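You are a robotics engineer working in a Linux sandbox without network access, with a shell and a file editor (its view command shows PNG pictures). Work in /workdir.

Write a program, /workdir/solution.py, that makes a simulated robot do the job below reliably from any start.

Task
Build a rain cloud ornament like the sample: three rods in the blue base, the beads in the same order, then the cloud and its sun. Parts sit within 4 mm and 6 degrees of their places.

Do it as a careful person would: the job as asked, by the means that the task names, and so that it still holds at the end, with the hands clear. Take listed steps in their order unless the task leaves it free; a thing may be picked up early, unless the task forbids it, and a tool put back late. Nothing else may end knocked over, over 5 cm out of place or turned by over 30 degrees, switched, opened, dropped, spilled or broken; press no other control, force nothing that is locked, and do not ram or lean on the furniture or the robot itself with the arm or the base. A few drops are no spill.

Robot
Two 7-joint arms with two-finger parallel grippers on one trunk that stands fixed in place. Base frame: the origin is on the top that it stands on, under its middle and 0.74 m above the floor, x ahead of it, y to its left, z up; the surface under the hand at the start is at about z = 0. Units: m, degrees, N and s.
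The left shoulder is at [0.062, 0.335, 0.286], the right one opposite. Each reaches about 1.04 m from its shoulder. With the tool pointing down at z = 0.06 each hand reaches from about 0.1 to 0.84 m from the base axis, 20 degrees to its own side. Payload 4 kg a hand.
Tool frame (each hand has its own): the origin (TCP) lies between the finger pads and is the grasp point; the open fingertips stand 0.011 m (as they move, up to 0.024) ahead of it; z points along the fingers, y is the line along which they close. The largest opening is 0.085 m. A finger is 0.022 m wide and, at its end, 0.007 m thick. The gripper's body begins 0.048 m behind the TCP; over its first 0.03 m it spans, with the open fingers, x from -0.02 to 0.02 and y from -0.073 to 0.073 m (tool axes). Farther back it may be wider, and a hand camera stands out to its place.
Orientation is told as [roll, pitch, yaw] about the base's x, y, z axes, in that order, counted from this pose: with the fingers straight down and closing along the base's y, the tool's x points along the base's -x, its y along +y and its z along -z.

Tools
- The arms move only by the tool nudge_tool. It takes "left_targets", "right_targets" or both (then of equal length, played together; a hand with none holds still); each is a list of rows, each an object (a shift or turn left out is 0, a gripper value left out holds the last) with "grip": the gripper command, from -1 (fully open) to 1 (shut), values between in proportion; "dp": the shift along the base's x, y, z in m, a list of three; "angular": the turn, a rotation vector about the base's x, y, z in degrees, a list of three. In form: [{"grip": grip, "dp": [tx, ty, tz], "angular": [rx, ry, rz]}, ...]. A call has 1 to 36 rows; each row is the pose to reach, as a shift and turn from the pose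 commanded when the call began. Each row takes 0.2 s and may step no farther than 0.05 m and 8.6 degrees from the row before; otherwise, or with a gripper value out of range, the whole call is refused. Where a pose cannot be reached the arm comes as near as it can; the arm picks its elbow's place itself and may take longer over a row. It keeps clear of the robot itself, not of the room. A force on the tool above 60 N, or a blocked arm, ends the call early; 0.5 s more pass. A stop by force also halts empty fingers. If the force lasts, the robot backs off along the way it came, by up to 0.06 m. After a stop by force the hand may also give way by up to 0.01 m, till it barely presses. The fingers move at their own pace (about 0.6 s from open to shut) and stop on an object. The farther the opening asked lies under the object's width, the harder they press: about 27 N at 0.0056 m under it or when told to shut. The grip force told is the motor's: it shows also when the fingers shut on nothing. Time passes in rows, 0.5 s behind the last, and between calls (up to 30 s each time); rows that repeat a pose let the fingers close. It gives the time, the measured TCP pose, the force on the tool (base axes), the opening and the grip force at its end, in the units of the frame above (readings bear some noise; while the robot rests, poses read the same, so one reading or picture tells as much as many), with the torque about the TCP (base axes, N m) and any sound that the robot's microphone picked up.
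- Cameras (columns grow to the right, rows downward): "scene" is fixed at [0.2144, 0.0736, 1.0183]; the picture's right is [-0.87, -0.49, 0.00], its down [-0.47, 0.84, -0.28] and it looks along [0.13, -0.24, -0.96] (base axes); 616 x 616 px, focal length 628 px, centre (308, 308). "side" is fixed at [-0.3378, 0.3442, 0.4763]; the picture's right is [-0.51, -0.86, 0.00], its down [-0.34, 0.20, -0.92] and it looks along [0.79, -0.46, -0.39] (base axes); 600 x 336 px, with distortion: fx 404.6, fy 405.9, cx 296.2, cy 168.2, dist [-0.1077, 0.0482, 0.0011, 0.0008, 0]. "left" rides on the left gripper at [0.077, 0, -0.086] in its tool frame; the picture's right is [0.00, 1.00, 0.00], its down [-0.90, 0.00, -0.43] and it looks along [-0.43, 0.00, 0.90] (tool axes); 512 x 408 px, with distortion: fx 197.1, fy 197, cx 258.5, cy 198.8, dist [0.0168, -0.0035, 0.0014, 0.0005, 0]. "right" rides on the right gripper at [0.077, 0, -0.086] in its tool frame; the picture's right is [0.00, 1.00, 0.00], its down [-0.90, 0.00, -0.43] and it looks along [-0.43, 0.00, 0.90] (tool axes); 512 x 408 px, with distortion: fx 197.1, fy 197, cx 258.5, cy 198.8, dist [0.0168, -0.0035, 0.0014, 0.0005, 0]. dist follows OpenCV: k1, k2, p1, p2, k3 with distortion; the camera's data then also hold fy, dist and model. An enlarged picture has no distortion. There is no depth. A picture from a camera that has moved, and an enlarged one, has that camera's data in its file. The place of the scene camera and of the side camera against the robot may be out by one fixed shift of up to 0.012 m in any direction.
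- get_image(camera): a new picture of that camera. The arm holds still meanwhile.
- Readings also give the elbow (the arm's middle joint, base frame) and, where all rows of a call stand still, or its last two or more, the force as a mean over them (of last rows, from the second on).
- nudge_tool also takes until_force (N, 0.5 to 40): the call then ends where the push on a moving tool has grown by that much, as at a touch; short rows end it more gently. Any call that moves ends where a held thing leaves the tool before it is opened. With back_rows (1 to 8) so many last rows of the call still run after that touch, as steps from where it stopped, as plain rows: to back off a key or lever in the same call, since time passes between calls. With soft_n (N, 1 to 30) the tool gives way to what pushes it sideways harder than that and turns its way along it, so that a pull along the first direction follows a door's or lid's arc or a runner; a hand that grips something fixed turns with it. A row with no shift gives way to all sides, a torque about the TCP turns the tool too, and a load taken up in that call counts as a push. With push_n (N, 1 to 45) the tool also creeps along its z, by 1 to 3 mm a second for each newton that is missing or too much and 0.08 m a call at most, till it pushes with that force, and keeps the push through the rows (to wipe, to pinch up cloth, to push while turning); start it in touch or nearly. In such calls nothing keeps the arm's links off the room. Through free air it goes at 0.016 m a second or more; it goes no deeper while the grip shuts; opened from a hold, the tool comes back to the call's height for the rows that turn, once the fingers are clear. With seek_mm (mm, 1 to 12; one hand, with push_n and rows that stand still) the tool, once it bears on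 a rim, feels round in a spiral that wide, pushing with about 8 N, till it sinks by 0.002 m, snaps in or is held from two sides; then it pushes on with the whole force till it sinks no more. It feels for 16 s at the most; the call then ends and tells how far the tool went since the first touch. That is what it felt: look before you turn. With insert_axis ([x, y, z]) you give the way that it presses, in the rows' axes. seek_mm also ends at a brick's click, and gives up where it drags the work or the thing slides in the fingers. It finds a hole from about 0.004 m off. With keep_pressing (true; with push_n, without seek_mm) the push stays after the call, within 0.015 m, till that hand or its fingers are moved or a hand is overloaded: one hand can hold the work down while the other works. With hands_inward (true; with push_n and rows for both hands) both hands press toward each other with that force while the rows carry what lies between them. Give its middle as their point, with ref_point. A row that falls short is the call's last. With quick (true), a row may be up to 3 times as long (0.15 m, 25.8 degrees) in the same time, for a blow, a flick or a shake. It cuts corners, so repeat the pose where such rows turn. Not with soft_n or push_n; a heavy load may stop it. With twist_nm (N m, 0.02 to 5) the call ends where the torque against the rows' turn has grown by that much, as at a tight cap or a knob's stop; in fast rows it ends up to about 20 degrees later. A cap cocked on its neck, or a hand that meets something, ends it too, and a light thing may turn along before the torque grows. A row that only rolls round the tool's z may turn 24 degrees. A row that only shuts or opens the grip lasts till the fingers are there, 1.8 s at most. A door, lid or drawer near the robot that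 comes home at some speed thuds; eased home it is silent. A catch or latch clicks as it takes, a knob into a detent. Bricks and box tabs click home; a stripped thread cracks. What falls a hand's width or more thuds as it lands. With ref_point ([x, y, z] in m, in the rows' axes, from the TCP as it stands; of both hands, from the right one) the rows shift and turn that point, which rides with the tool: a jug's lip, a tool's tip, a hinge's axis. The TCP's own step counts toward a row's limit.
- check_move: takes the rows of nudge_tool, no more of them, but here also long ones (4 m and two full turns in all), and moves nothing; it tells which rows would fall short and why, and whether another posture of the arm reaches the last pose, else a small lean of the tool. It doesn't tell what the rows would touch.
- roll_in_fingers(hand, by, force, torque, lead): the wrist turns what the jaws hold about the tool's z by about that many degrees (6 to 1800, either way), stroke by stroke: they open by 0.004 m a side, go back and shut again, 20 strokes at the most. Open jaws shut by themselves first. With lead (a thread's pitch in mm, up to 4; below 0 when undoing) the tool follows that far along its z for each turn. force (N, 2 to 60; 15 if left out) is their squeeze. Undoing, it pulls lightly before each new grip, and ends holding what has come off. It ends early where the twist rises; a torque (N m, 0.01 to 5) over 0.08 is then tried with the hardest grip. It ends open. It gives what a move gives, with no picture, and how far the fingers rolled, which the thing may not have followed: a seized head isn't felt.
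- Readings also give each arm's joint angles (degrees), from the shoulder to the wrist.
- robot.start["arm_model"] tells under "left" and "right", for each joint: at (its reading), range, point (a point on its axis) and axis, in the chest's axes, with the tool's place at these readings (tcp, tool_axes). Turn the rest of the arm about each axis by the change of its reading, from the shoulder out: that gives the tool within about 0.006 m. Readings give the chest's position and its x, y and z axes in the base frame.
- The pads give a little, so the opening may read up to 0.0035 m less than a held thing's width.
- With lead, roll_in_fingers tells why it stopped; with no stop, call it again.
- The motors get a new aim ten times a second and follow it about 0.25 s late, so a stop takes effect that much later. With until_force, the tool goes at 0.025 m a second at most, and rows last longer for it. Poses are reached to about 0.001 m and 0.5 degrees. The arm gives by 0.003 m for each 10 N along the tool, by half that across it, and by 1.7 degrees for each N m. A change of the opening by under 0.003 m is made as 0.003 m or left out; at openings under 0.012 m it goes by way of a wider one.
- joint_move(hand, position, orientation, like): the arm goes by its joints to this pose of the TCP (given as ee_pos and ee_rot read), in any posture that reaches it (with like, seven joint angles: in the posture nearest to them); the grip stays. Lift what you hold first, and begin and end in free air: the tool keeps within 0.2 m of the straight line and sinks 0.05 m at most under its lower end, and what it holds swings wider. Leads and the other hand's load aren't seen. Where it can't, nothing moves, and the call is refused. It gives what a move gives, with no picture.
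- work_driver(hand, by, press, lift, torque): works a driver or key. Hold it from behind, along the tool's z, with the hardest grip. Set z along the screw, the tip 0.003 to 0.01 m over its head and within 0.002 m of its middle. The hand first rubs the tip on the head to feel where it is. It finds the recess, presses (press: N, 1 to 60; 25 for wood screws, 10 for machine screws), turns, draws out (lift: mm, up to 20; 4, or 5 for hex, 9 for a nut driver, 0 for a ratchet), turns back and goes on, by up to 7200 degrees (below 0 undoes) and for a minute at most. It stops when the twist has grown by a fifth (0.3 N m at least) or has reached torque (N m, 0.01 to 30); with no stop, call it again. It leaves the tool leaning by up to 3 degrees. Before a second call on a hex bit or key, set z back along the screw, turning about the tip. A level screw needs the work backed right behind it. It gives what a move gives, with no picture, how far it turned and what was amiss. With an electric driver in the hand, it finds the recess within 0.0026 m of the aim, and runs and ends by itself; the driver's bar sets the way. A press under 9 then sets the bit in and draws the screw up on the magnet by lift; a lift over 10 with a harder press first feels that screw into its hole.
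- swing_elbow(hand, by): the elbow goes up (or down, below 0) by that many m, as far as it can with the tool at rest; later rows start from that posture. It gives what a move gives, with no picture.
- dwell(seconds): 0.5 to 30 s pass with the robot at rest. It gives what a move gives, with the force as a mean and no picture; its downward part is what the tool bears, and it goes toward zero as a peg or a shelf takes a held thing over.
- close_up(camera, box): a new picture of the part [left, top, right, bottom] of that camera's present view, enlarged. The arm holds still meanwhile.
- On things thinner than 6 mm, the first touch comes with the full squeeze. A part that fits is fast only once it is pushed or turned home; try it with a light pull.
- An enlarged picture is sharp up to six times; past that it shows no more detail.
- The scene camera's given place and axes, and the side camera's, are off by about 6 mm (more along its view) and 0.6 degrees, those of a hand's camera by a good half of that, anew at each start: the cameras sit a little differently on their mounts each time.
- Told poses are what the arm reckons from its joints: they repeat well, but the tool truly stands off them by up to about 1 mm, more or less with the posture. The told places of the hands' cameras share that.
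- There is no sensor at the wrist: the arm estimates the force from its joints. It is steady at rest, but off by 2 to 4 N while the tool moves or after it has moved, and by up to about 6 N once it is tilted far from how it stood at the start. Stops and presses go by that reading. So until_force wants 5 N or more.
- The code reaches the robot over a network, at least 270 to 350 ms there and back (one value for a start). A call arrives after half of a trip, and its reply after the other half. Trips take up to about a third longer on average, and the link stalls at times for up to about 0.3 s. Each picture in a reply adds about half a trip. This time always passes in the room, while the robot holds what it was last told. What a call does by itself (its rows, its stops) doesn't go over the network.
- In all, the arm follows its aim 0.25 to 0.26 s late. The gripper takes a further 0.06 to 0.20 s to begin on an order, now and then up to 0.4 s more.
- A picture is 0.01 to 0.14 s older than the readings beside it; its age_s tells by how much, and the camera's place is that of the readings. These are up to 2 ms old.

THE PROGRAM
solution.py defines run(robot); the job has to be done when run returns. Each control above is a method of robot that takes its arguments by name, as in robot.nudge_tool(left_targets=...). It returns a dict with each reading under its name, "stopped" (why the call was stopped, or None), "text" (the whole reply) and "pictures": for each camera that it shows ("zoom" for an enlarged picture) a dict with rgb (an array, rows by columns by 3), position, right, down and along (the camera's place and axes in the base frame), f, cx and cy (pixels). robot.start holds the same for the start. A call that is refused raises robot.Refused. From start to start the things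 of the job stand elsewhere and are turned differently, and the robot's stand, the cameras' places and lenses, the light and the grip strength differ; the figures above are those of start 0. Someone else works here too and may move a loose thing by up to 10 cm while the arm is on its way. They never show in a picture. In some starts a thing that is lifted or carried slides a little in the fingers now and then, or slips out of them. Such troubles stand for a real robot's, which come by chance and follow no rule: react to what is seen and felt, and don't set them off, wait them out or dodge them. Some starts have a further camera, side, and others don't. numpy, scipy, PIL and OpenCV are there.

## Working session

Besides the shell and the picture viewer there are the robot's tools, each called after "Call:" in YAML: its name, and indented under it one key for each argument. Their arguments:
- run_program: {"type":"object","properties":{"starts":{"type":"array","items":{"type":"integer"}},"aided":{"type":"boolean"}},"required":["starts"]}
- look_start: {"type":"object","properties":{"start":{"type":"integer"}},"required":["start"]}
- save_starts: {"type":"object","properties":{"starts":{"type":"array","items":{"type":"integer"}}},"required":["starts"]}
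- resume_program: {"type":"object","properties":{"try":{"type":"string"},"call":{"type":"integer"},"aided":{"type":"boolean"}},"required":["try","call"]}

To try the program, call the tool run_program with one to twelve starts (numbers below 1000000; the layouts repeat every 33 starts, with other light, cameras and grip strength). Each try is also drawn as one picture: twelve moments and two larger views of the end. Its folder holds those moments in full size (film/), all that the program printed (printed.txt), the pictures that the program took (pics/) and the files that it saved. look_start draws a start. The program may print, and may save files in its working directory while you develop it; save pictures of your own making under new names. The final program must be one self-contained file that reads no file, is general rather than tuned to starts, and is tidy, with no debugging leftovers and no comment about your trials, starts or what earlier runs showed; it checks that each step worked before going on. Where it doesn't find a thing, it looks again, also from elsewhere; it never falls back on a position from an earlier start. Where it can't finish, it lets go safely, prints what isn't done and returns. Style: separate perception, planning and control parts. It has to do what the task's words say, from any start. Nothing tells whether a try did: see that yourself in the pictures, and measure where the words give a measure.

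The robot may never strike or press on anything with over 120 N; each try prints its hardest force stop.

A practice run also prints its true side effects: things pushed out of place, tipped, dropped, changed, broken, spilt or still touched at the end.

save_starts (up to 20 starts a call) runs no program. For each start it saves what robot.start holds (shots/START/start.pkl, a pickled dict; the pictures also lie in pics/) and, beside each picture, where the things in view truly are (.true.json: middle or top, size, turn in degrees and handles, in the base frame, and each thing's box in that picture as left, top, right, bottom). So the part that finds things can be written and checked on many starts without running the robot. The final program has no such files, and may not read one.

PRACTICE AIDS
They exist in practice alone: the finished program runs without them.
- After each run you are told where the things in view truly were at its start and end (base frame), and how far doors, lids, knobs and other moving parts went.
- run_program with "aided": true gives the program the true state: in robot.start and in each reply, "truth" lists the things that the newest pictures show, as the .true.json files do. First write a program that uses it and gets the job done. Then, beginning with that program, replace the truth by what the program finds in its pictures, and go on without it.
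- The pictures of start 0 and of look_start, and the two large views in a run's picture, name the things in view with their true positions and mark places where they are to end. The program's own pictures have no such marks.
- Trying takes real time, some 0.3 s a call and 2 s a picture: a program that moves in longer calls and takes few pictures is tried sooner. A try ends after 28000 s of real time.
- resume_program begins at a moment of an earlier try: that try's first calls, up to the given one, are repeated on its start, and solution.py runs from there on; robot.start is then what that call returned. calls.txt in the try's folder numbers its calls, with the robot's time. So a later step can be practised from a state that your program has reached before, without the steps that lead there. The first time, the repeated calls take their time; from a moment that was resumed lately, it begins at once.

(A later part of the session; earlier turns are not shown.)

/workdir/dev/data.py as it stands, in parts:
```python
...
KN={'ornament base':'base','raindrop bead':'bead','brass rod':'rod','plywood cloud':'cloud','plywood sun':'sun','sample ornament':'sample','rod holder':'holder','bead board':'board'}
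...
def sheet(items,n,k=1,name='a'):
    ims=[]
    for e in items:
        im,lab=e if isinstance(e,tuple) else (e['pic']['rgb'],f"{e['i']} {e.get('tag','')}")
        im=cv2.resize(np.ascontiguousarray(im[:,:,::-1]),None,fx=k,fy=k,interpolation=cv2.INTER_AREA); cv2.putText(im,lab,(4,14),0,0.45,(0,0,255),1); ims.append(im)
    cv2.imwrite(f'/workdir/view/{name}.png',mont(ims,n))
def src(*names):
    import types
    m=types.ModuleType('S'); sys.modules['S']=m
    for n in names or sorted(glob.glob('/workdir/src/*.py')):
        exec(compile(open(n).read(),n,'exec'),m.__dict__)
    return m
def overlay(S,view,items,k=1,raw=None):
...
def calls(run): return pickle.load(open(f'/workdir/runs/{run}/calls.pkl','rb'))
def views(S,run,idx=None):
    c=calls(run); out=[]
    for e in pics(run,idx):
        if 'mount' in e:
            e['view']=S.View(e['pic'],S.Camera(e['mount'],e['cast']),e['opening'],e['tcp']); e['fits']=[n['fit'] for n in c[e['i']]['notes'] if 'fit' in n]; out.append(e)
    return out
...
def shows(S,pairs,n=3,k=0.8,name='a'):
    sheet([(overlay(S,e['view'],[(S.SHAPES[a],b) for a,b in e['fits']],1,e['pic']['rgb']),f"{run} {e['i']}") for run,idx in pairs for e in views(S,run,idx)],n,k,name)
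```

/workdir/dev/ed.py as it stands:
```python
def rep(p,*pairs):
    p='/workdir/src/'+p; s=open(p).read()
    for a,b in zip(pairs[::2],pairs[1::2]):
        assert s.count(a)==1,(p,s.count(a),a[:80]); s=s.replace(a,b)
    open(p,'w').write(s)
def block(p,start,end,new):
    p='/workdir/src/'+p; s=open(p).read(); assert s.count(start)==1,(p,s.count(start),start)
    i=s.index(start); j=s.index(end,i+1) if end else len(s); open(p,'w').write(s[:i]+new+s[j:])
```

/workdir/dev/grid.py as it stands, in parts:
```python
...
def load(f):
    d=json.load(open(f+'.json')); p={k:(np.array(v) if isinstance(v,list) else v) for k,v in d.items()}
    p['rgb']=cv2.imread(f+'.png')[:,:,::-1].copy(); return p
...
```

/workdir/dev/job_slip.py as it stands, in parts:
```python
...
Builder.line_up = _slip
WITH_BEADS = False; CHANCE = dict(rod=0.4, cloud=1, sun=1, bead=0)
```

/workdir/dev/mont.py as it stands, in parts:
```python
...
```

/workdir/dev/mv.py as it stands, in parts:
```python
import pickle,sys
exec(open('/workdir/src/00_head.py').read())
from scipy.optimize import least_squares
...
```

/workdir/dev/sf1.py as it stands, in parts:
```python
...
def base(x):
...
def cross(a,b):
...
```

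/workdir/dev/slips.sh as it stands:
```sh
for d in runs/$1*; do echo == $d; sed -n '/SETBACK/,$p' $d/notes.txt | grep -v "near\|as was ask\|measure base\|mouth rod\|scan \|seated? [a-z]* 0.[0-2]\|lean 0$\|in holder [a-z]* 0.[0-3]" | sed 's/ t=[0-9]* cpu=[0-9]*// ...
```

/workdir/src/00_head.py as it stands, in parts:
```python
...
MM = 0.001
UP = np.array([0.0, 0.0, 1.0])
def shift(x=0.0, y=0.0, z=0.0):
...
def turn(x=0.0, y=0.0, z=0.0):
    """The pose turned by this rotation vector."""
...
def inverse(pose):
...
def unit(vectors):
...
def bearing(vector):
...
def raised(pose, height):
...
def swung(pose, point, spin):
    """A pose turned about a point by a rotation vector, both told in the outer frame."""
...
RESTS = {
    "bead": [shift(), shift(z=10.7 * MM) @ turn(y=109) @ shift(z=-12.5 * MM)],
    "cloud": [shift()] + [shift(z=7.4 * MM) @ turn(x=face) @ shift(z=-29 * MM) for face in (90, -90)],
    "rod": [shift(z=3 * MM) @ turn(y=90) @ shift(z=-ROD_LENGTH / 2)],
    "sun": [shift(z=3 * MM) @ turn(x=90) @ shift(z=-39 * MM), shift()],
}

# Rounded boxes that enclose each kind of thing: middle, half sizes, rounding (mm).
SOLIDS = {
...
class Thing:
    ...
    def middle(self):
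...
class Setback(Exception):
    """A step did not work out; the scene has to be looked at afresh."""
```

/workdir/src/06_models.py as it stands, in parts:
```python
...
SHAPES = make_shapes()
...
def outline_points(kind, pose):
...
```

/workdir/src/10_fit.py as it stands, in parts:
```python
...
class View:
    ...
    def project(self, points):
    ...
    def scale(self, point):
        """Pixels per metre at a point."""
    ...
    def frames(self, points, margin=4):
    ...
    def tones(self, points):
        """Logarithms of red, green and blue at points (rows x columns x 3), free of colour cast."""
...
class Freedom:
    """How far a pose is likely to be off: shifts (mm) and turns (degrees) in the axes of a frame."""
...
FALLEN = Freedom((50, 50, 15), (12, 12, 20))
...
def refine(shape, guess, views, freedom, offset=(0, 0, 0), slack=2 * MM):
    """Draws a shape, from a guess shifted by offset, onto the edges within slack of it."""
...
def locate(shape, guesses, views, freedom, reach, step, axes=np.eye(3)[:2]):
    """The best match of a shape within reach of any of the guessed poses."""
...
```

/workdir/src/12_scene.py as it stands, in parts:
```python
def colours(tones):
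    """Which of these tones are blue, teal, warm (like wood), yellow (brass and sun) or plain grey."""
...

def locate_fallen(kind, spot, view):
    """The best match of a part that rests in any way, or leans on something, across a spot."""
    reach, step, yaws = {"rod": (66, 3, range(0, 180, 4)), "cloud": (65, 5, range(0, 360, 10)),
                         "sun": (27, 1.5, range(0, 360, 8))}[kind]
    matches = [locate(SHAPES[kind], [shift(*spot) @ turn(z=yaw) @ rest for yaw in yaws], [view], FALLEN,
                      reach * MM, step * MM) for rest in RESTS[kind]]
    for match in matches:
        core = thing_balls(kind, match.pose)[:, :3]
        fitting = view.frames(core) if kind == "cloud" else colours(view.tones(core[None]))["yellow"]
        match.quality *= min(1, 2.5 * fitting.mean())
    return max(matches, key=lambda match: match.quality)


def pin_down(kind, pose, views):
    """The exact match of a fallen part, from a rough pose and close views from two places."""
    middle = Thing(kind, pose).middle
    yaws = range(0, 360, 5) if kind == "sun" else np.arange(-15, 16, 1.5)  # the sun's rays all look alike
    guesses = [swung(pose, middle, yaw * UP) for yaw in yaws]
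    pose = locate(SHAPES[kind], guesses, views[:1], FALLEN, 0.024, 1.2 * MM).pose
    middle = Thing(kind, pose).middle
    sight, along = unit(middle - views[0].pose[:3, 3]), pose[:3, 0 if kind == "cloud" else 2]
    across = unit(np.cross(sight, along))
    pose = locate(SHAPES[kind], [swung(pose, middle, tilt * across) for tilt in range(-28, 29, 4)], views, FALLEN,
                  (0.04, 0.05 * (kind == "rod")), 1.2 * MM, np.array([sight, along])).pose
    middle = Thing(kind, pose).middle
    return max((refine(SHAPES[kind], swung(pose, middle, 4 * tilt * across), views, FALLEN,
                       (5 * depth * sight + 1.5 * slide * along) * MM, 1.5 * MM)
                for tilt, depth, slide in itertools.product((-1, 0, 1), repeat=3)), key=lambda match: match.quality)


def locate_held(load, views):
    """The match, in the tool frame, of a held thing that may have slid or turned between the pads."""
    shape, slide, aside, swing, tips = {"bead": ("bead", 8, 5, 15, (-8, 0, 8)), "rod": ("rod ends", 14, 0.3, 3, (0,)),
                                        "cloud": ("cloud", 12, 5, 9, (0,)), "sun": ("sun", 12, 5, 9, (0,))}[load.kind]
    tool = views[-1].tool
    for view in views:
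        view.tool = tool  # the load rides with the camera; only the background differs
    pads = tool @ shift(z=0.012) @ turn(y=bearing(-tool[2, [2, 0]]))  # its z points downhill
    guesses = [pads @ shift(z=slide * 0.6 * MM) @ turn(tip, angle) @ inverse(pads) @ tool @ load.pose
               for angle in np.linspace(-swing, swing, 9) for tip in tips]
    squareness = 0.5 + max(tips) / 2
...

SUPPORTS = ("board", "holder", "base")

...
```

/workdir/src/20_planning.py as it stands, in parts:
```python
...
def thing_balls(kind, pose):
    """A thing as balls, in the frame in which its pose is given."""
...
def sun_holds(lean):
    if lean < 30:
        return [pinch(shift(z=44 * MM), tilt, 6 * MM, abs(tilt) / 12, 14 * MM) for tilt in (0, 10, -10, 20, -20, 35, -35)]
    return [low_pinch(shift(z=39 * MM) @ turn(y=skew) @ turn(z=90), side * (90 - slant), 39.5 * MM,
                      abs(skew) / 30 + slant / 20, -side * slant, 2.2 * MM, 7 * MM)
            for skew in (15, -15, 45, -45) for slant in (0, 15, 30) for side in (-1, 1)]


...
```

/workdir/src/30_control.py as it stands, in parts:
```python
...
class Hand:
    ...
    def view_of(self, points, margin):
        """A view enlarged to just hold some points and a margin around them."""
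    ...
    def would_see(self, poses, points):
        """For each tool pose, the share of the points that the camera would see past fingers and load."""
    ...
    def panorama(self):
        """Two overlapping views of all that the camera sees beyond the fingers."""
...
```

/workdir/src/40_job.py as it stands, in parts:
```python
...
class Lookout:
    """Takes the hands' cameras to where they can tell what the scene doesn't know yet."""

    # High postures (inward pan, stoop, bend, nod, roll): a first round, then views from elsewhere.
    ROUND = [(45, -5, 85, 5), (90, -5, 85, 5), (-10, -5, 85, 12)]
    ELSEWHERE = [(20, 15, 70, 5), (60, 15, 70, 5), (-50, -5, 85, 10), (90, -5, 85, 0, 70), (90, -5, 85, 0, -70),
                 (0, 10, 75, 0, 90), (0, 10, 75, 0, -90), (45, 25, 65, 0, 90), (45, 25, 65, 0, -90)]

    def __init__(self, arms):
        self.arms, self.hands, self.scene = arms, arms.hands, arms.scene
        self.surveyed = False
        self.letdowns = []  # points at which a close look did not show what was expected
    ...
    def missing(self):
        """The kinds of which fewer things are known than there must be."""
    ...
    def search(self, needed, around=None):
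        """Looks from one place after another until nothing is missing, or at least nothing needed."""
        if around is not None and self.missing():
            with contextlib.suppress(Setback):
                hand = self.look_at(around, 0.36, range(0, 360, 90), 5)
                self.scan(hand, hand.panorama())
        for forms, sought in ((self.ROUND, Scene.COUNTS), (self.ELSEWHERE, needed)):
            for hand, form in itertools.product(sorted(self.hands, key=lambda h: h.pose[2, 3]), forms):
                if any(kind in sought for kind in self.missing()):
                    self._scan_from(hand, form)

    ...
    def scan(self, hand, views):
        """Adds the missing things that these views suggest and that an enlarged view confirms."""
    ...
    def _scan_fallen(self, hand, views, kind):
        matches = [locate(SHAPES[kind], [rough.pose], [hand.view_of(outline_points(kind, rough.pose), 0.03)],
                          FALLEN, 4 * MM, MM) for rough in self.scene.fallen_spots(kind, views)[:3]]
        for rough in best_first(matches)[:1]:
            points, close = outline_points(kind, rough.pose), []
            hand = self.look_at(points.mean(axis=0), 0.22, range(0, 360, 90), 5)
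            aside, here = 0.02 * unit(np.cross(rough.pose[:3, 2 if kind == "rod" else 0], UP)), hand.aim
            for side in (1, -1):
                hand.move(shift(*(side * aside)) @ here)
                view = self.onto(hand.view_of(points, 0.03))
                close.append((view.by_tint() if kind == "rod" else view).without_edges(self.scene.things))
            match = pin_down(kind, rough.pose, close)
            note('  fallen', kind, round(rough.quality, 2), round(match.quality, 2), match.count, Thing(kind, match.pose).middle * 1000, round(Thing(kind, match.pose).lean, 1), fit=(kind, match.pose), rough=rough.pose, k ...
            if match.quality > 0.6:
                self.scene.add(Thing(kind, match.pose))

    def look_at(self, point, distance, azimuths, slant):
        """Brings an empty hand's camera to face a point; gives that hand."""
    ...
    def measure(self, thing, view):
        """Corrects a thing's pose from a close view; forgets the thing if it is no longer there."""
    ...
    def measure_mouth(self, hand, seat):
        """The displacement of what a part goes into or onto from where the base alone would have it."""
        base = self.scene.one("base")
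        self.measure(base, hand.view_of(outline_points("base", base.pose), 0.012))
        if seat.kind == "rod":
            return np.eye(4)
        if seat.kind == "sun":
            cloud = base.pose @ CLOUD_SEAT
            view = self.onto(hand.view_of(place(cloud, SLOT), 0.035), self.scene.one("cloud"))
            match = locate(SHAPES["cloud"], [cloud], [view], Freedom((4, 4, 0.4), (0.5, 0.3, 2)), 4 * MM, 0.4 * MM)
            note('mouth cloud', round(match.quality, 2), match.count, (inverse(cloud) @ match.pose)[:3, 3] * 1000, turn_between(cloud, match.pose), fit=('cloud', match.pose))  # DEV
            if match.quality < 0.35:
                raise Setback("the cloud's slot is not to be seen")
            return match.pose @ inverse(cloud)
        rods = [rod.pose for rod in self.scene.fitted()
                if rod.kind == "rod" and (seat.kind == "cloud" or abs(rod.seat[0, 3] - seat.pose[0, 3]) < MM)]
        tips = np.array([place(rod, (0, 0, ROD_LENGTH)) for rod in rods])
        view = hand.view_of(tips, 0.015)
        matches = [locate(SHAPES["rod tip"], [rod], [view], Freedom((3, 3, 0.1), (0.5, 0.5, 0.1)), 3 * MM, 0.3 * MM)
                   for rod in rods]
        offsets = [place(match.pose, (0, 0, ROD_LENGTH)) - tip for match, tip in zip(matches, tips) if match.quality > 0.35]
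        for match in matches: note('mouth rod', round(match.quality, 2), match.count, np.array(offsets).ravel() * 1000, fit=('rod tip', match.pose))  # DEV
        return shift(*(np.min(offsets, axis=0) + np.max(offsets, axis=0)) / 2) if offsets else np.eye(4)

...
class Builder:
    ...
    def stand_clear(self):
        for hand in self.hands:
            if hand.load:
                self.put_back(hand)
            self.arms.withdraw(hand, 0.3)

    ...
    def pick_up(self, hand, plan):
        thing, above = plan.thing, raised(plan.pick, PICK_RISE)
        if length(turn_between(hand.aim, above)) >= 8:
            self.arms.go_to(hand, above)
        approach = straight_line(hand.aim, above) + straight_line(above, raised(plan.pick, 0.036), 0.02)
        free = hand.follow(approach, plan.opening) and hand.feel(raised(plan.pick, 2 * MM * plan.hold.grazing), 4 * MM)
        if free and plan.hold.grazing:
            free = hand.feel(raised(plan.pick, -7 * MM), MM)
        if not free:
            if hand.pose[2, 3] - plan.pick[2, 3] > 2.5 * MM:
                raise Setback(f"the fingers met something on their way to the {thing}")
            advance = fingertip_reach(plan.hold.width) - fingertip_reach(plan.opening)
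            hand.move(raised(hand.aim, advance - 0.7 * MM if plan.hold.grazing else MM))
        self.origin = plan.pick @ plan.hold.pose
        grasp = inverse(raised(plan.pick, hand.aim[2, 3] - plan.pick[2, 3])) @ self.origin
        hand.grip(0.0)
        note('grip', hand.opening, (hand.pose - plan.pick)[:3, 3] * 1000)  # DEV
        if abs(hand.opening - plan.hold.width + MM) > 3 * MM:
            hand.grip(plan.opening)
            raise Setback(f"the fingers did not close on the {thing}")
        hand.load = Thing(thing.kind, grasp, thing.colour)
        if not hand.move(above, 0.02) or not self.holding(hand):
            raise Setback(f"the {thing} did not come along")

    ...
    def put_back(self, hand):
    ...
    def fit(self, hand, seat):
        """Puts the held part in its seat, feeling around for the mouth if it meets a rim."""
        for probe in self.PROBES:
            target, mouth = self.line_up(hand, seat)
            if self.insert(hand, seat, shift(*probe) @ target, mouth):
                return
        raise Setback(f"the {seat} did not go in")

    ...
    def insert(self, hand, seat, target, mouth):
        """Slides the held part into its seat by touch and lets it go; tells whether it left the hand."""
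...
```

View /workdir/view/a.png

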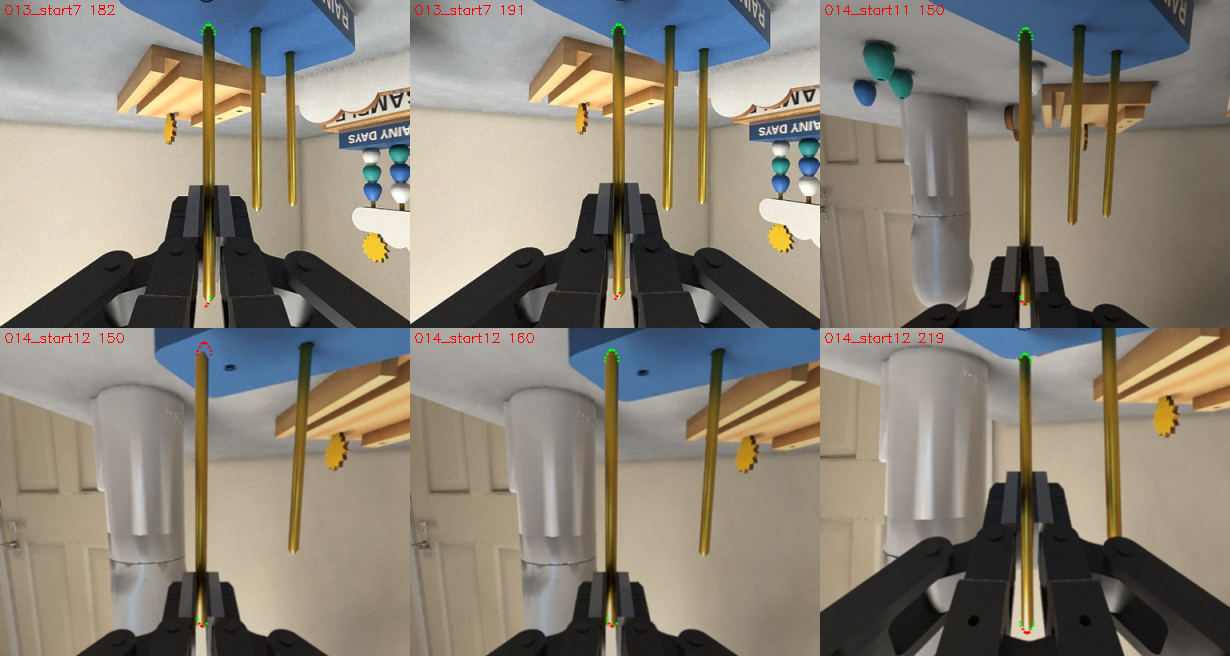

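```bash
cd /workdir && python - <<'E'
import sys; sys.path.insert(0,'dev')
from ed import *
block('12_scene.py','def locate_fallen(','SUPPORTS = ','''def locate_fallen(kind, spot, view):
    """The best match of a part that rests in any way, or leans on something, in front of a spot."""
    reach, step, yaws = {"rod": (66, 3, range(0, 180, 4)), "cloud": (65, 5, range(0, 360, 10)),
                         "sun": (24, 1.5, range(0, 360, 8))}[kind]
    toward = (view.pose[:3, 3] - spot) * (1, 1, 0) / (view.pose[2, 3] - spot[2])
    matches = []
    for rest in RESTS[kind] + [LEANING_SUN] * (kind == "sun"):
        foot = shift(*(spot + toward * Thing(kind, rest).middle[2]))
        match = locate(SHAPES[kind], [foot @ turn(z=yaw) @ rest for yaw in yaws], [view], FALLEN, reach * MM, step * MM)
        core = thing_balls(kind, match.pose)[:, :3]
        fitting = view.frames(core) if kind == "cloud" else colours(view.tones(core[None]))["yellow"]
        match.quality *= min(1, 2.5 * fitting.mean())
        matches.append(match)
    return max(matches, key=lambda match: match.quality)


def pin_down(kind, pose, views):
    """The exact match of a fallen part, from a rough pose and close views from two places."""
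    def turned(axis, angles):
        return [swung(pose, Thing(kind, pose).middle, angle * axis) for angle in angles]

    shape, sight = SHAPES[kind], unit(Thing(kind, pose).middle - views[0].pose[:3, 3])
    guesses = turned(pose[:3, 1], range(0, 360, 5)) if kind == "sun" else turned(UP, np.arange(-15, 16, 1.5))
    pose = locate(shape, guesses, views[:1], FALLEN, 0.024, 1.2 * MM, views[0].tool[:3, :2].T).pose
    along = pose[:3, 0 if kind == "cloud" else 2]
    across = pose[:3, 0] if kind == "sun" else unit(np.cross(sight, along))
    pose = locate(shape, turned(across, range(-28, 29, 4)), views, FALLEN,
                  (0.04, 0.05 * (kind == "rod")), 1.2 * MM, np.array([sight, along])).pose
    return max((refine(shape, guess, views, FALLEN, (5 * depth * sight + 1.5 * slide * along) * MM, 1.5 * MM)
                for guess in turned(across, (-4, 0, 4)) for depth in (-1, 0, 1) for slide in (-1, 0, 1)),
               key=lambda match: match.quality)


def crosswise(load):
    """Whether a load is a rod held across the fingers, where the camera can't see it swing."""
    return load.kind == "rod" and abs(load.pose[2, 2]) < 0.75


def locate_held(load, views):
    """The match, in the tool frame, of a held thing that may have slid or turned between the pads."""
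    shape, slide, aside, swing, tips = {"bead": ("bead", 8, 5, 15, (-8, 0, 8)), "cloud": ("cloud", 12, 5, 9, (0,)),
                                        "rod": ("rod ends", 14, 0.3, 0.2 if crosswise(load) else 3, (0,)),
                                        "sun": ("sun", 12, 5, 9, (0,))}[load.kind]
    tool = views[-1].tool
    for view in views:
        view.tool = tool  # the load rides with the camera; only the background differs
    pads = tool @ shift(z=0.012) @ turn(y=bearing(-tool[2, [2, 0]]))  # its z points downhill
    guesses = [pads @ shift(z=slide * 0.6 * MM) @ turn(tip, angle) @ inverse(pads) @ tool @ load.pose
               for angle in np.linspace(-swing, swing, 9) for tip in tips]
    squareness = 0.5 + max(tips) / 2
    freedom = Freedom((aside, 1, 20), (squareness, swing / 3, squareness), pads)
    match = locate(SHAPES[shape], guesses, views, freedom, (aside * MM, slide * MM), 0.7 * MM, pads[:3, [0, 2]].T)
    match.pose = inverse(tool) @ match.pose
    return match


''')
rep('00_head.py','''    "sun": [shift(z=3 * MM) @ turn(x=90) @ shift(z=-39 * MM), shift()],
}
''','''    "sun": [shift(z=3 * MM) @ turn(x=90) @ shift(z=-39 * MM), shift()],
}
LEANING_SUN = shift(z=22 * MM) @ turn(x=50) @ shift(z=-39 * MM)
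''')
rep('20_planning.py','''side * (90 - slant), 39.5 * MM,
                      abs(skew) / 30 + slant / 20,''','''side * (90 - slant), 38 * MM,
                      abs(skew) / 30 + slant / 20 + (1 - side) / 2,''')
rep('40_job.py','''        if around is not None and self.missing():
            with contextlib.suppress(Setback):
                hand = self.look_at(around, 0.36, range(0, 360, 90), 5)
                self.scan(hand, hand.panorama())
''','''        for azimuths, slant in self.CLOSE_BY:
            if around is not None and self.missing():
                with contextlib.suppress(Setback):
                    hand = self.look_at(around, 0.36, azimuths, slant)
                    self.scan(hand, hand.panorama())
''','''    # High postures (inward''','''    # Azimuths to choose from, and slants, of the looks at a place where something went wrong.
    CLOSE_BY = [((0, 90, 180, 270), 5), ((45, 225), 35), ((135, 315), 35)]
    # High postures (inward''',
'''            hand = self.look_at(points.mean(axis=0), 0.22, range(0, 360, 90), 5)
''','''            face = rough.pose[:3, 1] * np.sign(rough.pose[:3, 1] @ (hand.pose[:3, 3] - points[0]))
            aspect = ([bearing(face)], 40) if kind == "sun" and face[2] < 0.5 else self.CLOSE_BY[0]
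            hand = self.look_at(points.mean(axis=0), 0.22, *aspect)
''',
'''        self.measure(base, hand.view_of(outline_points("base", base.pose), 0.012))
        if seat.kind == "rod":''','''        if seat.kind == "rod" or hand.would_see([hand.aim], outline_points("base", base.pose))[0] > 0.2:
            self.measure(base, hand.view_of(outline_points("base", base.pose), 0.012))
        if seat.kind == "rod":''',
'''        grasp = inverse(raised(plan.pick, hand.aim[2, 3] - plan.pick[2, 3])) @ self.origin
''','''        felt_floor = plan.hold.grazing and not free and abs(thing.lean - 90) < 2
        grasp = inverse(raised(plan.pick, -0.8 * MM if felt_floor else hand.aim[2, 3] - plan.pick[2, 3])) @ self.origin
''',
'''        for probe in self.PROBES:
''','''        for probe in self.PROBES[:1] if crosswise(hand.load) else self.PROBES:
''','''        raise Setback(f"the {seat} did not go in")''','''        self.put_back(hand)
        raise Setback(f"the {seat} did not go in")''')
E
sed -i 's/CHANCE = dict(rod=0.4, cloud=1, sun=1/CHANCE = dict(rod=0.2, cloud=0, sun=1/' dev/job_slip.py
python dev/t_pin.py 013 014; ./build.sh dev dev/job_slip.py
```

```text
013 11 65 cloud 0.43 [200.  21.   2.] 10 0 2s
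013 11 91 cloud 0.46 [190. 321.  -8.] 95 0 2s
013 11 98 cloud 0.21 [-431.  821.   -8.] 74 0 2s
013 11 113 cloud 0.1 [  0. -31. -12.] 97 0 2s
013 5 78 rod 0.9 [ 0. -1. -2.] 90 90 3s
013 5 134 rod 0.72 [ 1. -0.  2.] 115 113 3s
013 5 143 rod 0.78 [ 0. -0.  1.] 114 113 3s
013 5 156 rod 0.85 [-0. -1. -2.] 112 113 2s
013 5 211 rod 0.92 [ 1.  1. -1.] 91 90 3s
013 5 233 rod 0.95 [-0.  0. -1.] 90 90 3s
013 5 257 rod 0.93 [ 0.  1. -2.] 90 90 3s
013 5 267 rod 0.94 [ 1.  1. -2.] 90 90 3s
013 5 277 rod 0.92 [ 0.  0. -2.] 90 90 3s
013 5 297 rod 0.91 [-0. -0. -0.] 90 90 3s
013 5 321 rod 0.96 [ 0. -0. -1.] 90 90 3s
013 7 112 rod 0.77 [-1.  3.  4.] 88 87 3s
013 7 167 rod 0.89 [ 0.  1. -1.] 86 87 3s
014 11 84 rod 0.91 [-0.  1. -0.] 91 90 3s
014 12 82 rod 0.92 [ 0. -0. -1.] 90 90 3s
014 12 131 rod 0.91 [ 0.  0. -1.] 89 90 3s
014 12 199 rod 0.9 [-1. -1. -1.] 89 90 3s
014 12 286 rod 0.69 [-0. -0.  2.] 72 74 3s
014 12 405 sun 0.38 [ -7. -54.  54.] 30 46 3s
014 26 203 sun 0.71 [0. 0. 1.] 89 90 2s
2166 solution.py
```

Call:
run_program:
  starts: [11,12,26,5,3,18]
  aided: true

```text
start 11: the program ran to its end; ended at 447 s after 241 calls; force stops 0; side effects: none; picture: runs/015_start11/film.png
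truly, at the start (base frame, m): ornament base middle [0.328, -0.14, 0.015], turned 111.0 degrees; raindrop bead middle [0.224, -0.037, 0.014], turned 163.0 degrees; raindrop bead middle [0.197, 0.209, 0.014], turned 148.0 degrees; raindrop bead middle [0.15, 0.133, 0.026], turned -127.0 degrees; raindrop bead middle [0.115, -0.213, 0.014], turned 15.0 degrees; raindrop bead middle [0.282, 0.147, 0.026], turned 50.0 degrees; raindrop bead middle [0.054, 0.176, 0.014], turned 104.0 degrees; raindrop bead middle [0.251, -0.255, 0.014], turned 165.0 degrees; raindrop bead middle [0.147, -0.162, 0.014], turned -128.0 degrees; raindrop bead middle [0.046, -0.221, 0.014], turned 16.0 degrees; brass rod middle [0.339, -0.38, 0.076], turned -109.0 degrees; brass rod middle [0.324, -0.422, 0.076], turned -109.0 degrees; brass rod middle [0.31, -0.465, 0.076], turned -109.0 degrees; plywood cloud middle [0.145, -0.455, 0.029], turned 81.0 degrees; plywood sun middle [0.261, -0.469, 0.039], turned -109.0 degrees; rod holder middle [0.274, -0.416, 0.02], turned -109.0 degrees
truly, at the end (base frame, m): ornament base middle [0.328, -0.14, 0.015], turned 111.0 degrees; raindrop bead middle [0.224, -0.037, 0.014], turned 163.0 degrees; raindrop bead middle [0.197, 0.209, 0.014], turned 148.0 degrees; raindrop bead middle [0.15, 0.133, 0.026], turned -127.0 degrees; raindrop bead middle [0.115, -0.213, 0.014], turned 15.0 degrees; raindrop bead middle [0.282, 0.147, 0.026], turned 50.0 degrees; raindrop bead middle [0.054, 0.176, 0.014], turned 104.0 degrees; raindrop bead middle [0.251, -0.255, 0.014], turned 165.0 degrees; raindrop bead middle [0.046, -0.221, 0.014], turned 16.0 degrees; brass rod middle [0.314, -0.101, 0.072], turned 142.0 degrees; brass rod middle [0.343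, -0.18, 0.072], turned -14.0 degrees; brass rod middle [0.329, -0.14, 0.072], turned -9.0 degrees; plywood cloud middle [0.329, -0.139, 0.151], turned 110.0 degrees; plywood sun middle [0.315, -0.101, 0.172], turned -70.0 degrees; bead board middle [0.22, 0.095, 0.01], turned -86.0 degrees; sample ornament middle [0.492, -0.306, 0.121], turned -87.0 degrees
The ornament is built.

start 12: the program ran to its end; ended at 301 s after 180 calls; force stops 0; side effects: none; picture: runs/015_start12/film.png
truly, at the start (base frame, m): ornament base middle [0.229, -0.226, 0.015], turned 8.0 degrees; raindrop bead middle [0.38, -0.115, 0.014], turned -71.0 degrees; raindrop bead middle [0.471, 0.184, 0.014], turned 117.0 degrees; raindrop bead middle [0.238, 0.094, 0.026], turned -79.0 degrees; raindrop bead middle [0.272, -0.104, 0.014], turned -57.0 degrees; raindrop bead middle [0.417, -0.032, 0.014], turned 66.0 degrees; raindrop bead middle [0.371, -0.002, 0.014], turned 83.0 degrees; raindrop bead middle [0.459, 0.059, 0.014], turned -122.0 degrees; raindrop bead middle [0.206, -0.14, 0.014], turned -82.0 degrees; raindrop bead middle [0.348, -0.253, 0.014], turned -24.0 degrees; brass rod middle [0.361, -0.373, 0.076], turned -119.0 degrees; brass rod middle [0.34, -0.412, 0.076], turned -119.0 degrees; brass rod middle [0.318, -0.451, 0.076], turned -119.0 degrees; plywood cloud middle [0.47, -0.377, 0.029], turned -31.0 degrees; plywood sun middle [0.269, -0.447, 0.039], turned -119.0 degrees; rod holder middle [0.291, -0.397, 0.02], turned -119.0 degrees
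truly, at the end (base frame, m): ornament base middle [0.229, -0.226, 0.015], turned 8.0 degrees; raindrop bead middle [0.38, -0.115, 0.014], turned -71.0 degrees; raindrop bead middle [0.471, 0.184, 0.014], turned 117.0 degrees; raindrop bead middle [0.238, 0.094, 0.026], turned -79.0 degrees; raindrop bead middle [0.272, -0.104, 0.014], turned -57.0 degrees; raindrop bead middle [0.417, -0.032, 0.014], turned 66.0 degrees; raindrop bead middle [0.371, -0.002, 0.014], turned 83.0 degrees; raindrop bead middle [0.459, 0.059, 0.014], turned -122.0 degrees; raindrop bead middle [0.206, -0.14, 0.014], turned -82.0 degrees; raindrop bead middle [0.348, -0.253, 0.014], turned -24.0 degrees; brass rod middle [0.229, -0.226, 0.072], turned -112.0 degrees; brass rod middle [0.188, -0.232, 0.072], turned -111.0 degrees; brass rod middle [0.271, -0.22, 0.072], turned -67.0 degrees; plywood cloud middle [0.23, -0.225, 0.151], turned 8.0 degrees; plywood sun middle [0.27, -0.218, 0.172], turned 8.0 degrees; bead board middle [0.231, 0.072, 0.01], turned -61.0 degrees
The ornament is built.

start 26: the program ran to its end; ended at 572 s after 289 calls; force stops 0; side effects: none; picture: runs/015_start26/film.png
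truly, at the start (base frame, m): ornament base middle [0.385, -0.209, 0.015], turned -169.0 degrees; raindrop bead middle [0.34, 0.214, 0.014], turned -130.0 degrees; raindrop bead middle [0.205, 0.166, 0.014], turned 172.0 degrees; raindrop bead middle [0.25, -0.07, 0.026], turned 65.0 degrees; raindrop bead middle [0.426, 0.012, 0.014], turned -89.0 degrees; raindrop bead middle [0.214, -0.118, 0.014], turned -5.0 degrees; raindrop bead middle [0.158, 0.017, 0.026], turned -129.0 degrees; raindrop bead middle [0.355, -0.087, 0.014], turned -91.0 degrees; raindrop bead middle [0.403, -0.065, 0.014], turned -99.0 degrees; raindrop bead middle [0.427, 0.224, 0.014], turned -163.0 degrees; brass rod middle [0.244, -0.229, 0.076], turned -85.0 degrees; brass rod middle [0.248, -0.274, 0.076], turned -85.0 degrees; brass rod middle [0.252, -0.318, 0.076], turned -85.0 degrees; plywood cloud middle [0.46, -0.441, 0.029], turned 84.0 degrees; plywood sun middle [0.209, -0.342, 0.039], turned -85.0 degrees; sample ornament middle [0.632, -0.239, 0.121], turned -101.0 degrees
truly, at the end (base frame, m): ornament base middle [0.385, -0.209, 0.015], turned -169.0 degrees; raindrop bead middle [0.34, 0.214, 0.014], turned -130.0 degrees; raindrop bead middle [0.205, 0.166, 0.014], turned 172.0 degrees; raindrop bead middle [0.25, -0.07, 0.026], turned 65.0 degrees; raindrop bead middle [0.426, 0.012, 0.014], turned -89.0 degrees; raindrop bead middle [0.214, -0.118, 0.014], turned -5.0 degrees; raindrop bead middle [0.158, 0.017, 0.026], turned -129.0 degrees; raindrop bead middle [0.355, -0.087, 0.014], turned -91.0 degrees; raindrop bead middle [0.403, -0.065, 0.014], turned -99.0 degrees; raindrop bead middle [0.427, 0.224, 0.014], turned -163.0 degrees; brass rod middle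 [0.385, -0.209, 0.072], turned -77.0 degrees; brass rod middle [0.426, -0.201, 0.072], turned -49.0 degrees; brass rod middle [0.344, -0.217, 0.072], turned -20.0 degrees; plywood cloud middle [0.385, -0.21, 0.151], turned -169.0 degrees; plywood sun middle [0.345, -0.218, 0.172], turned 11.0 degrees; bead board middle [0.221, -0.029, 0.01], turned -91.0 degrees
The ornament is built.

start 5: the program ran to its end; ended at 455 s after 253 calls; force stops 0; side effects: none; picture: runs/015_start5/film.png
truly, at the start (base frame, m): ornament base middle [0.439, -0.171, 0.015], turned -161.0 degrees; raindrop bead middle [0.388, -0.035, 0.014], turned -86.0 degrees; raindrop bead middle [0.467, 0.079, 0.014], turned 158.0 degrees; raindrop bead middle [0.313, 0.222, 0.014], turned -112.0 degrees; raindrop bead middle [0.271, -0.171, 0.014], turned 0.0 degrees; raindrop bead middle [0.2, -0.223, 0.014], turned -71.0 degrees; raindrop bead middle [0.23, 0.147, 0.014], turned 24.0 degrees; raindrop bead middle [0.442, 0.157, 0.014], turned 105.0 degrees; raindrop bead middle [0.285, -0.227, 0.014], turned 2.0 degrees; raindrop bead middle [0.405, 0.206, 0.014], turned 54.0 degrees; brass rod middle [0.374, -0.362, 0.076], turned -101.0 degrees; brass rod middle [0.365, -0.406, 0.076], turned -101.0 degrees; brass rod middle [0.357, -0.45, 0.076], turned -101.0 degrees; plywood cloud middle [0.244, -0.28, 0.029], turned -174.0 degrees; plywood sun middle [0.309, -0.461, 0.039], turned -101.0 degrees; bead board middle [0.335, 0.09, 0.01], turned -90.0 degrees
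truly, at the end (base frame, m): ornament base middle [0.439, -0.171, 0.015], turned -161.0 degrees; raindrop bead middle [0.388, -0.035, 0.014], turned -86.0 degrees; raindrop bead middle [0.467, 0.079, 0.014], turned 158.0 degrees; raindrop bead middle [0.313, 0.222, 0.014], turned -112.0 degrees; raindrop bead middle [0.271, -0.171, 0.014], turned 0.0 degrees; raindrop bead middle [0.2, -0.223, 0.014], turned -71.0 degrees; raindrop bead middle [0.23, 0.147, 0.014], turned 24.0 degrees; raindrop bead middle [0.442, 0.157, 0.014], turned 105.0 degrees; raindrop bead middle [0.285, -0.227, 0.014], turned 2.0 degrees; raindrop bead middle [0.405, 0.206, 0.014], turned 54.0 degrees; brass rod middle [0.399, -0.184, 0.072], turned -37.0 degrees; brass rod middle [0.439, -0.171, 0.072], turned -26.0 degrees; brass rod middle [0.478, -0.157, 0.072], turned -56.0 degrees; plywood cloud middle [0.438, -0.171, 0.151], turned -161.0 degrees; plywood sun middle [0.399, -0.184, 0.172], turned -162.0 degrees; bead board middle [0.335, 0.09, 0.01], turned -90.0 degrees
The ornament is built.

start 3: the program ran to its end; ended at 589 s after 279 calls; force stops 0; side effects: none; picture: runs/015_start3/film.png
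truly, at the start (base frame, m): ornament base middle [0.191, 0.15, 0.015], turned 3.0 degrees; raindrop bead middle [0.391, 0.209, 0.014], turned -73.0 degrees; raindrop bead middle [0.274, 0.332, 0.026], turned 165.0 degrees; raindrop bead middle [0.421, 0.298, 0.014], turned -14.0 degrees; raindrop bead middle [0.4, 0.438, 0.014], turned 160.0 degrees; raindrop bead middle [0.294, 0.476, 0.014], turned -79.0 degrees; raindrop bead middle [0.339, 0.46, 0.014], turned 18.0 degrees; raindrop bead middle [0.176, 0.412, 0.014], turned -41.0 degrees; raindrop bead middle [0.413, 0.166, 0.014], turned -88.0 degrees; raindrop bead middle [0.222, 0.475, 0.014], turned -59.0 degrees; brass rod middle [0.219, -0.008, 0.076], turned -61.0 degrees; brass rod middle [0.241, -0.047, 0.076], turned -61.0 degrees; brass rod middle [0.263, -0.087, 0.076], turned -61.0 degrees; plywood cloud middle [0.447, -0.152, 0.029], turned 89.0 degrees; plywood sun middle [0.233, -0.126, 0.039], turned -61.0 degrees; bead board middle [0.292, 0.325, 0.01], turned -89.0 degrees
truly, at the end (base frame, m): ornament base middle [0.191, 0.15, 0.015], turned 3.0 degrees; raindrop bead middle [0.391, 0.209, 0.014], turned -73.0 degrees; raindrop bead middle [0.274, 0.332, 0.026], turned 165.0 degrees; raindrop bead middle [0.421, 0.298, 0.014], turned -14.0 degrees; raindrop bead middle [0.4, 0.438, 0.014], turned 160.0 degrees; raindrop bead middle [0.294, 0.476, 0.014], turned -79.0 degrees; raindrop bead middle [0.339, 0.46, 0.014], turned 18.0 degrees; raindrop bead middle [0.176, 0.412, 0.014], turned -41.0 degrees; raindrop bead middle [0.413, 0.166, 0.014], turned -88.0 degrees; raindrop bead middle [0.222, 0.475, 0.014], turned -59.0 degrees; brass rod middle [0.191, 0.151, 0.072], turned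 -56.0 degrees; brass rod middle [0.149, 0.149, 0.072], turned -57.0 degrees; brass rod middle [0.233, 0.153, 0.072], turned -55.0 degrees; plywood cloud middle [0.192, 0.152, 0.151], turned 3.0 degrees; plywood sun middle [0.238, -0.104, 0.035], turned 17.0 degrees; sample ornament middle [0.586, 0.096, 0.121], turned -80.0 degrees
Not done: sun (no sun was found)

start 18: the program ran to its end; ended at 508 s after 246 calls; force stops 0; side effects: none; picture: runs/015_start18/film.png
truly, at the start (base frame, m): ornament base middle [0.321, -0.237, 0.015], turned 75.0 degrees; raindrop bead middle [0.124, 0.127, 0.014], turned 132.0 degrees; raindrop bead middle [0.049, 0.069, 0.014], turned -50.0 degrees; raindrop bead middle [0.069, 0.117, 0.014], turned 57.0 degrees; raindrop bead middle [0.208, 0.164, 0.014], turned 139.0 degrees; raindrop bead middle [0.184, 0.015, 0.014], turned -33.0 degrees; raindrop bead middle [0.293, -0.117, 0.014], turned 113.0 degrees; raindrop bead middle [0.404, -0.063, 0.014], turned -4.0 degrees; raindrop bead middle [0.38, -0.02, 0.014], turned -139.0 degrees; raindrop bead middle [0.329, 0.018, 0.014], turned 136.0 degrees; brass rod middle [0.549, -0.213, 0.076], turned -51.0 degrees; brass rod middle [0.578, -0.248, 0.076], turned -51.0 degrees; brass rod middle [0.606, -0.282, 0.076], turned -51.0 degrees; plywood cloud middle [0.432, -0.105, 0.029], turned 52.0 degrees; plywood sun middle [0.584, -0.326, 0.039], turned -51.0 degrees; rod holder middle [0.546, -0.287, 0.02], turned -51.0 degrees
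truly, at the end (base frame, m): ornament base middle [0.321, -0.237, 0.015], turned 75.0 degrees; raindrop bead middle [0.124, 0.127, 0.014], turned 132.0 degrees; raindrop bead middle [0.049, 0.069, 0.014], turned -50.0 degrees; raindrop bead middle [0.069, 0.117, 0.014], turned 57.0 degrees; raindrop bead middle [0.208, 0.164, 0.014], turned 139.0 degrees; raindrop bead middle [0.184, 0.015, 0.014], turned -33.0 degrees; raindrop bead middle [0.293, -0.117, 0.014], turned 113.0 degrees; raindrop bead middle [0.404, -0.063, 0.014], turned -4.0 degrees; raindrop bead middle [0.38, -0.02, 0.014], turned -139.0 degrees; raindrop bead middle [0.329, 0.018, 0.014], turned 136.0 degrees; brass rod middle [0.321, -0.238, 0.072], turned -30.0 degrees; brass rod middle [0.31, -0.279, 0.072], turned -16.0 degrees; brass rod middle [0.332, -0.197, 0.072], turned -30.0 degrees; plywood cloud middle [0.321, -0.238, 0.151], turned 75.0 degrees; plywood sun middle [0.665, -0.443, 0.015], turned -50.0 degrees; bead board middle [0.154, -0.073, 0.01], turned -31.0 degrees
Not done: sun (no sun was found)
```

```bash
cd /workdir && for d in runs/015*; do echo == $d; sed -n '/SETBACK/,$p' $d/notes.txt | grep  "SETBACK\|fallen\|insert\|held sun\|measure sun\|PLAN sun\|REFUSED\|NO WAY" | sed 's/ t=[0-9]* cpu=[0-9]*//; s/  */ /g' | cut -c1-90 | head -24; done
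```

```text
== runs/015_start11
[64] SETBACK DEV DROP rod
[81] fallen rod 0.62 0.88 292 [ 329.6 -289.2 16. ] 102.6
[101] insert rod lift 0 depth 23.9 short 0.1 False
[123] insert rod lift 0 depth 24.0 short -0.0 False
[148] insert rod lift 0 depth 23.7 short 0.3 False
[170] insert cloud lift 0 depth 16.4 short -0.4 False
[173] PLAN sun right 3.9 slant 20 open 0.022 [ 260.5 -468.2 50.1]
[178] measure sun 0.84 114 [-0.2 -2.3 -0.3] z 10.9 lean 0
[184] SETBACK DEV DROP sun
[195] PLAN sun right 3.8 slant 20 open 0.022 [ 260.6 -470.2 49.7]
[200] measure sun 0.18 114 [ 0.9 3.1 -0.1] z 10.6 lean 0
[200] SETBACK the sun is not where it was
[215] fallen sun 0.76 0.76 550 [ 272.6 -404. 64.3] 0.3
[215] PLAN sun left 2.9 slant 20 open 0.022 [ 272.6 -404. 64.3]
[220] measure sun 0.81 110 [-0.5 -0.2 0.1] z 25.4 lean 0
[228] held sun 0.63 94 [-0.7 -0.2 4.8] [-0. 1. 0.3] w 0.0059
[233] insert sun lift 0 depth 14.9 short -0.9 False
== runs/015_start12
[147] SETBACK DEV DROP sun
[156] PLAN sun right 4.6 slant 20 open 0.022 [ 268.8 -447.7 49.7]
[160] measure sun 0.81 114 [-0.3 -0.3 0.3] z 11.0 lean 0
[167] held sun 0.56 128 [ 0.6 0.1 -0.5] [-0. 0.3 -0.2] w 0.0061
[172] insert sun lift 0 depth 14.9 short -0.9 False
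== runs/015_start18
[142] SETBACK DEV DROP sun
== runs/015_start26
[69] SETBACK DEV DROP rod
[99] insert rod lift 0 depth 24.0 short -0.0 False
[122] insert rod lift 0 depth 23.6 short 0.4 False
[136] SETBACK DEV DROP rod
[154] fallen rod 0.79 0.91 292 [ 383.2 -291.9 2. ] 90.3
[181] insert rod lift 0 depth 24.5 short -0.5 False
[204] insert cloud lift 0 depth 16.6 short -0.6 False
[207] PLAN sun left 2.1 slant 0 open 0.022 [ 209.2 -341.5 49.8]
[215] measure sun 0.81 114 [-0.4 -1. -0.4] z 10.4 lean 0
[221] SETBACK DEV DROP sun
[241] fallen sun 0.55 0.71 421 [ 302.6 -371.2 4.1] 89.9
[241] PLAN sun right 8.8 slant 29 open 0.054 [ 302.6 -371.2 4.1]
[248] measure sun 0.74 305 [ 0.1 -0.3 0.2] z 4.3 lean 90
[264] measure sun 0.78 147 [0.4 0.4 1. ] z 1.5 lean 0
[264] PLAN sun right 1.4 slant 0 open 0.022 [528.4 -7.6 40.5]
[268] measure sun 0.89 112 [ 0.4 -0.1 0.2] z 1.7 lean 0
[275] held sun 0.73 117 [0.2 0.1 0.2] [-0.3 0. 0.3] w 0.0061
[280] insert sun lift 0 depth 15.1 short -1.1 False
== runs/015_start3
[147] SETBACK DEV DROP sun
[186] fallen sun 0.49 0.58 562 [235.6 -94.9 34.9] 83.9
== runs/015_start5
[74] SETBACK the rod is not seen in its place
[91] fallen rod 0.9 0.92 292 [ 464.8 -255.2 2.6] 90.3
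[110] insert rod lift 0 depth 23.5 short 0.5 False
[132] insert rod lift 0 depth 23.8 short 0.2 False
[160] insert rod lift 0 depth 24.3 short -0.3 False
[183] insert cloud lift 0 depth 16.8 short -0.8 False
[186] PLAN sun right 2.3 slant 0 open 0.022 [ 309.7 -461.6 50.8]
[191] measure sun 0.85 114 [-0.6 -0.4 -0.2] z 11.6 lean 0
[197] SETBACK DEV DROP sun
[226] fallen sun 0.77 0.74 518 [ 335.3 -403.6 64.5] 0.1
[226] PLAN sun left 3.2 slant 20 open 0.022 [ 335.3 -403.6 64.5]
[230] measure sun 0.89 110 [ 0. -0. 0.1] z 25.7 lean 0
[238] held sun 0.73 97 [-0.2 0.2 0.5] [ 0.3 0. -0.8] w 0.006
[243] insert sun lift 0 depth 15.5 short -1.5 False
```

```bash
cd /workdir && awk '/PLAN rod/{f=1} f' runs/015_start5/notes.txt | grep -v near | head -9 | cut -c1-200; cat > /tmp/t.py <<'E'
import sys; sys.path.insert(0,'dev')
from data import *
S=src(); items=[]
for r,i0 in (('015_start3',148),('015_start18',143)):
    c=calls(r); T=[t for x in c[i0:] for t in x['reply'].get('truth') or [] if KN[t['name']]=='sun'][-1]; print(r,{k:v for k,v in T.items() if k not in('box','handles')})
    k=0
    for e in views(S,r,range(i0,i0+84)):
        v=e['view']
        if v.shows(np.array([T['centre']]))[0] and k<12:
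            k+=1; p=v.project(np.array(T['centre'])); h=int(v.scale(np.array(T['centre']))*0.07); im=cv2.getRectSubPix(overlay(S,v,[(S.SHAPES[a],b) for a,b in e['fits'] if a=='sun'],1,e['pic']['rgb']),(2*h,2*h),tuple(p)); items.append((cv2.resize(im,(220,220)),f"{r[4:]} {e['i']} {2*h}"))
    while k%6: items.append((np.zeros((220,220,3),np.uint8),'')); k+=1
sheet(items,6)
E
python /tmp/t.py
```

```text
[53 t=101 cpu=17] PLAN rod right 1.1 slant 0 open 0.022 [ 374.3 -361.8   77.6]
[57 t=108 cpu=17] measure rod 0.72 36 [-0.2  0.3 -0.1] z 11.6 lean 0
[60 t=114 cpu=17] grip 0.0056 [ 0.2 -0.1 -0.4]
[63 t=120 cpu=18] stopped nudge_tool stopped in row 1 (right hand): the held thing left the tool; the commanded pose is now the measured one
[66 t=121 cpu=18] held rod 0.0 22 [-2.9 -0.   8.4] [ 0.  -1.5 -0. ] w 0.0
[67 t=121 cpu=18] measure base 0.93 113 [ 0.3 -1.  -0. ] z 0.6 lean 0
[71 t=131 cpu=18] insert rod lift 0 depth 33.5 short -9.5 True
[74 t=134 cpu=18] seated? rod 0.14 30 [-2.3 -3.4  2.6] [ 0.1 -0.2  0. ]
[74 t=134 cpu=18] SETBACK the rod is not seen in its place
015_start3 {'name': 'plywood sun', 'centre': [0.238, -0.104, 0.035], 'size': [0.038, 0.006, 0.058], 'yaw': 17.0, 'tilt': 83, 'foot_top_z': [0.021, 0.049]}
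015_start18 {'name': 'plywood sun', 'centre': [0.665, -0.443, 0.015], 'size': [0.038, 0.006, 0.058], 'yaw': -50.0, 'tilt': 71, 'foot_top_z': [-0.012, 0.043]}
```

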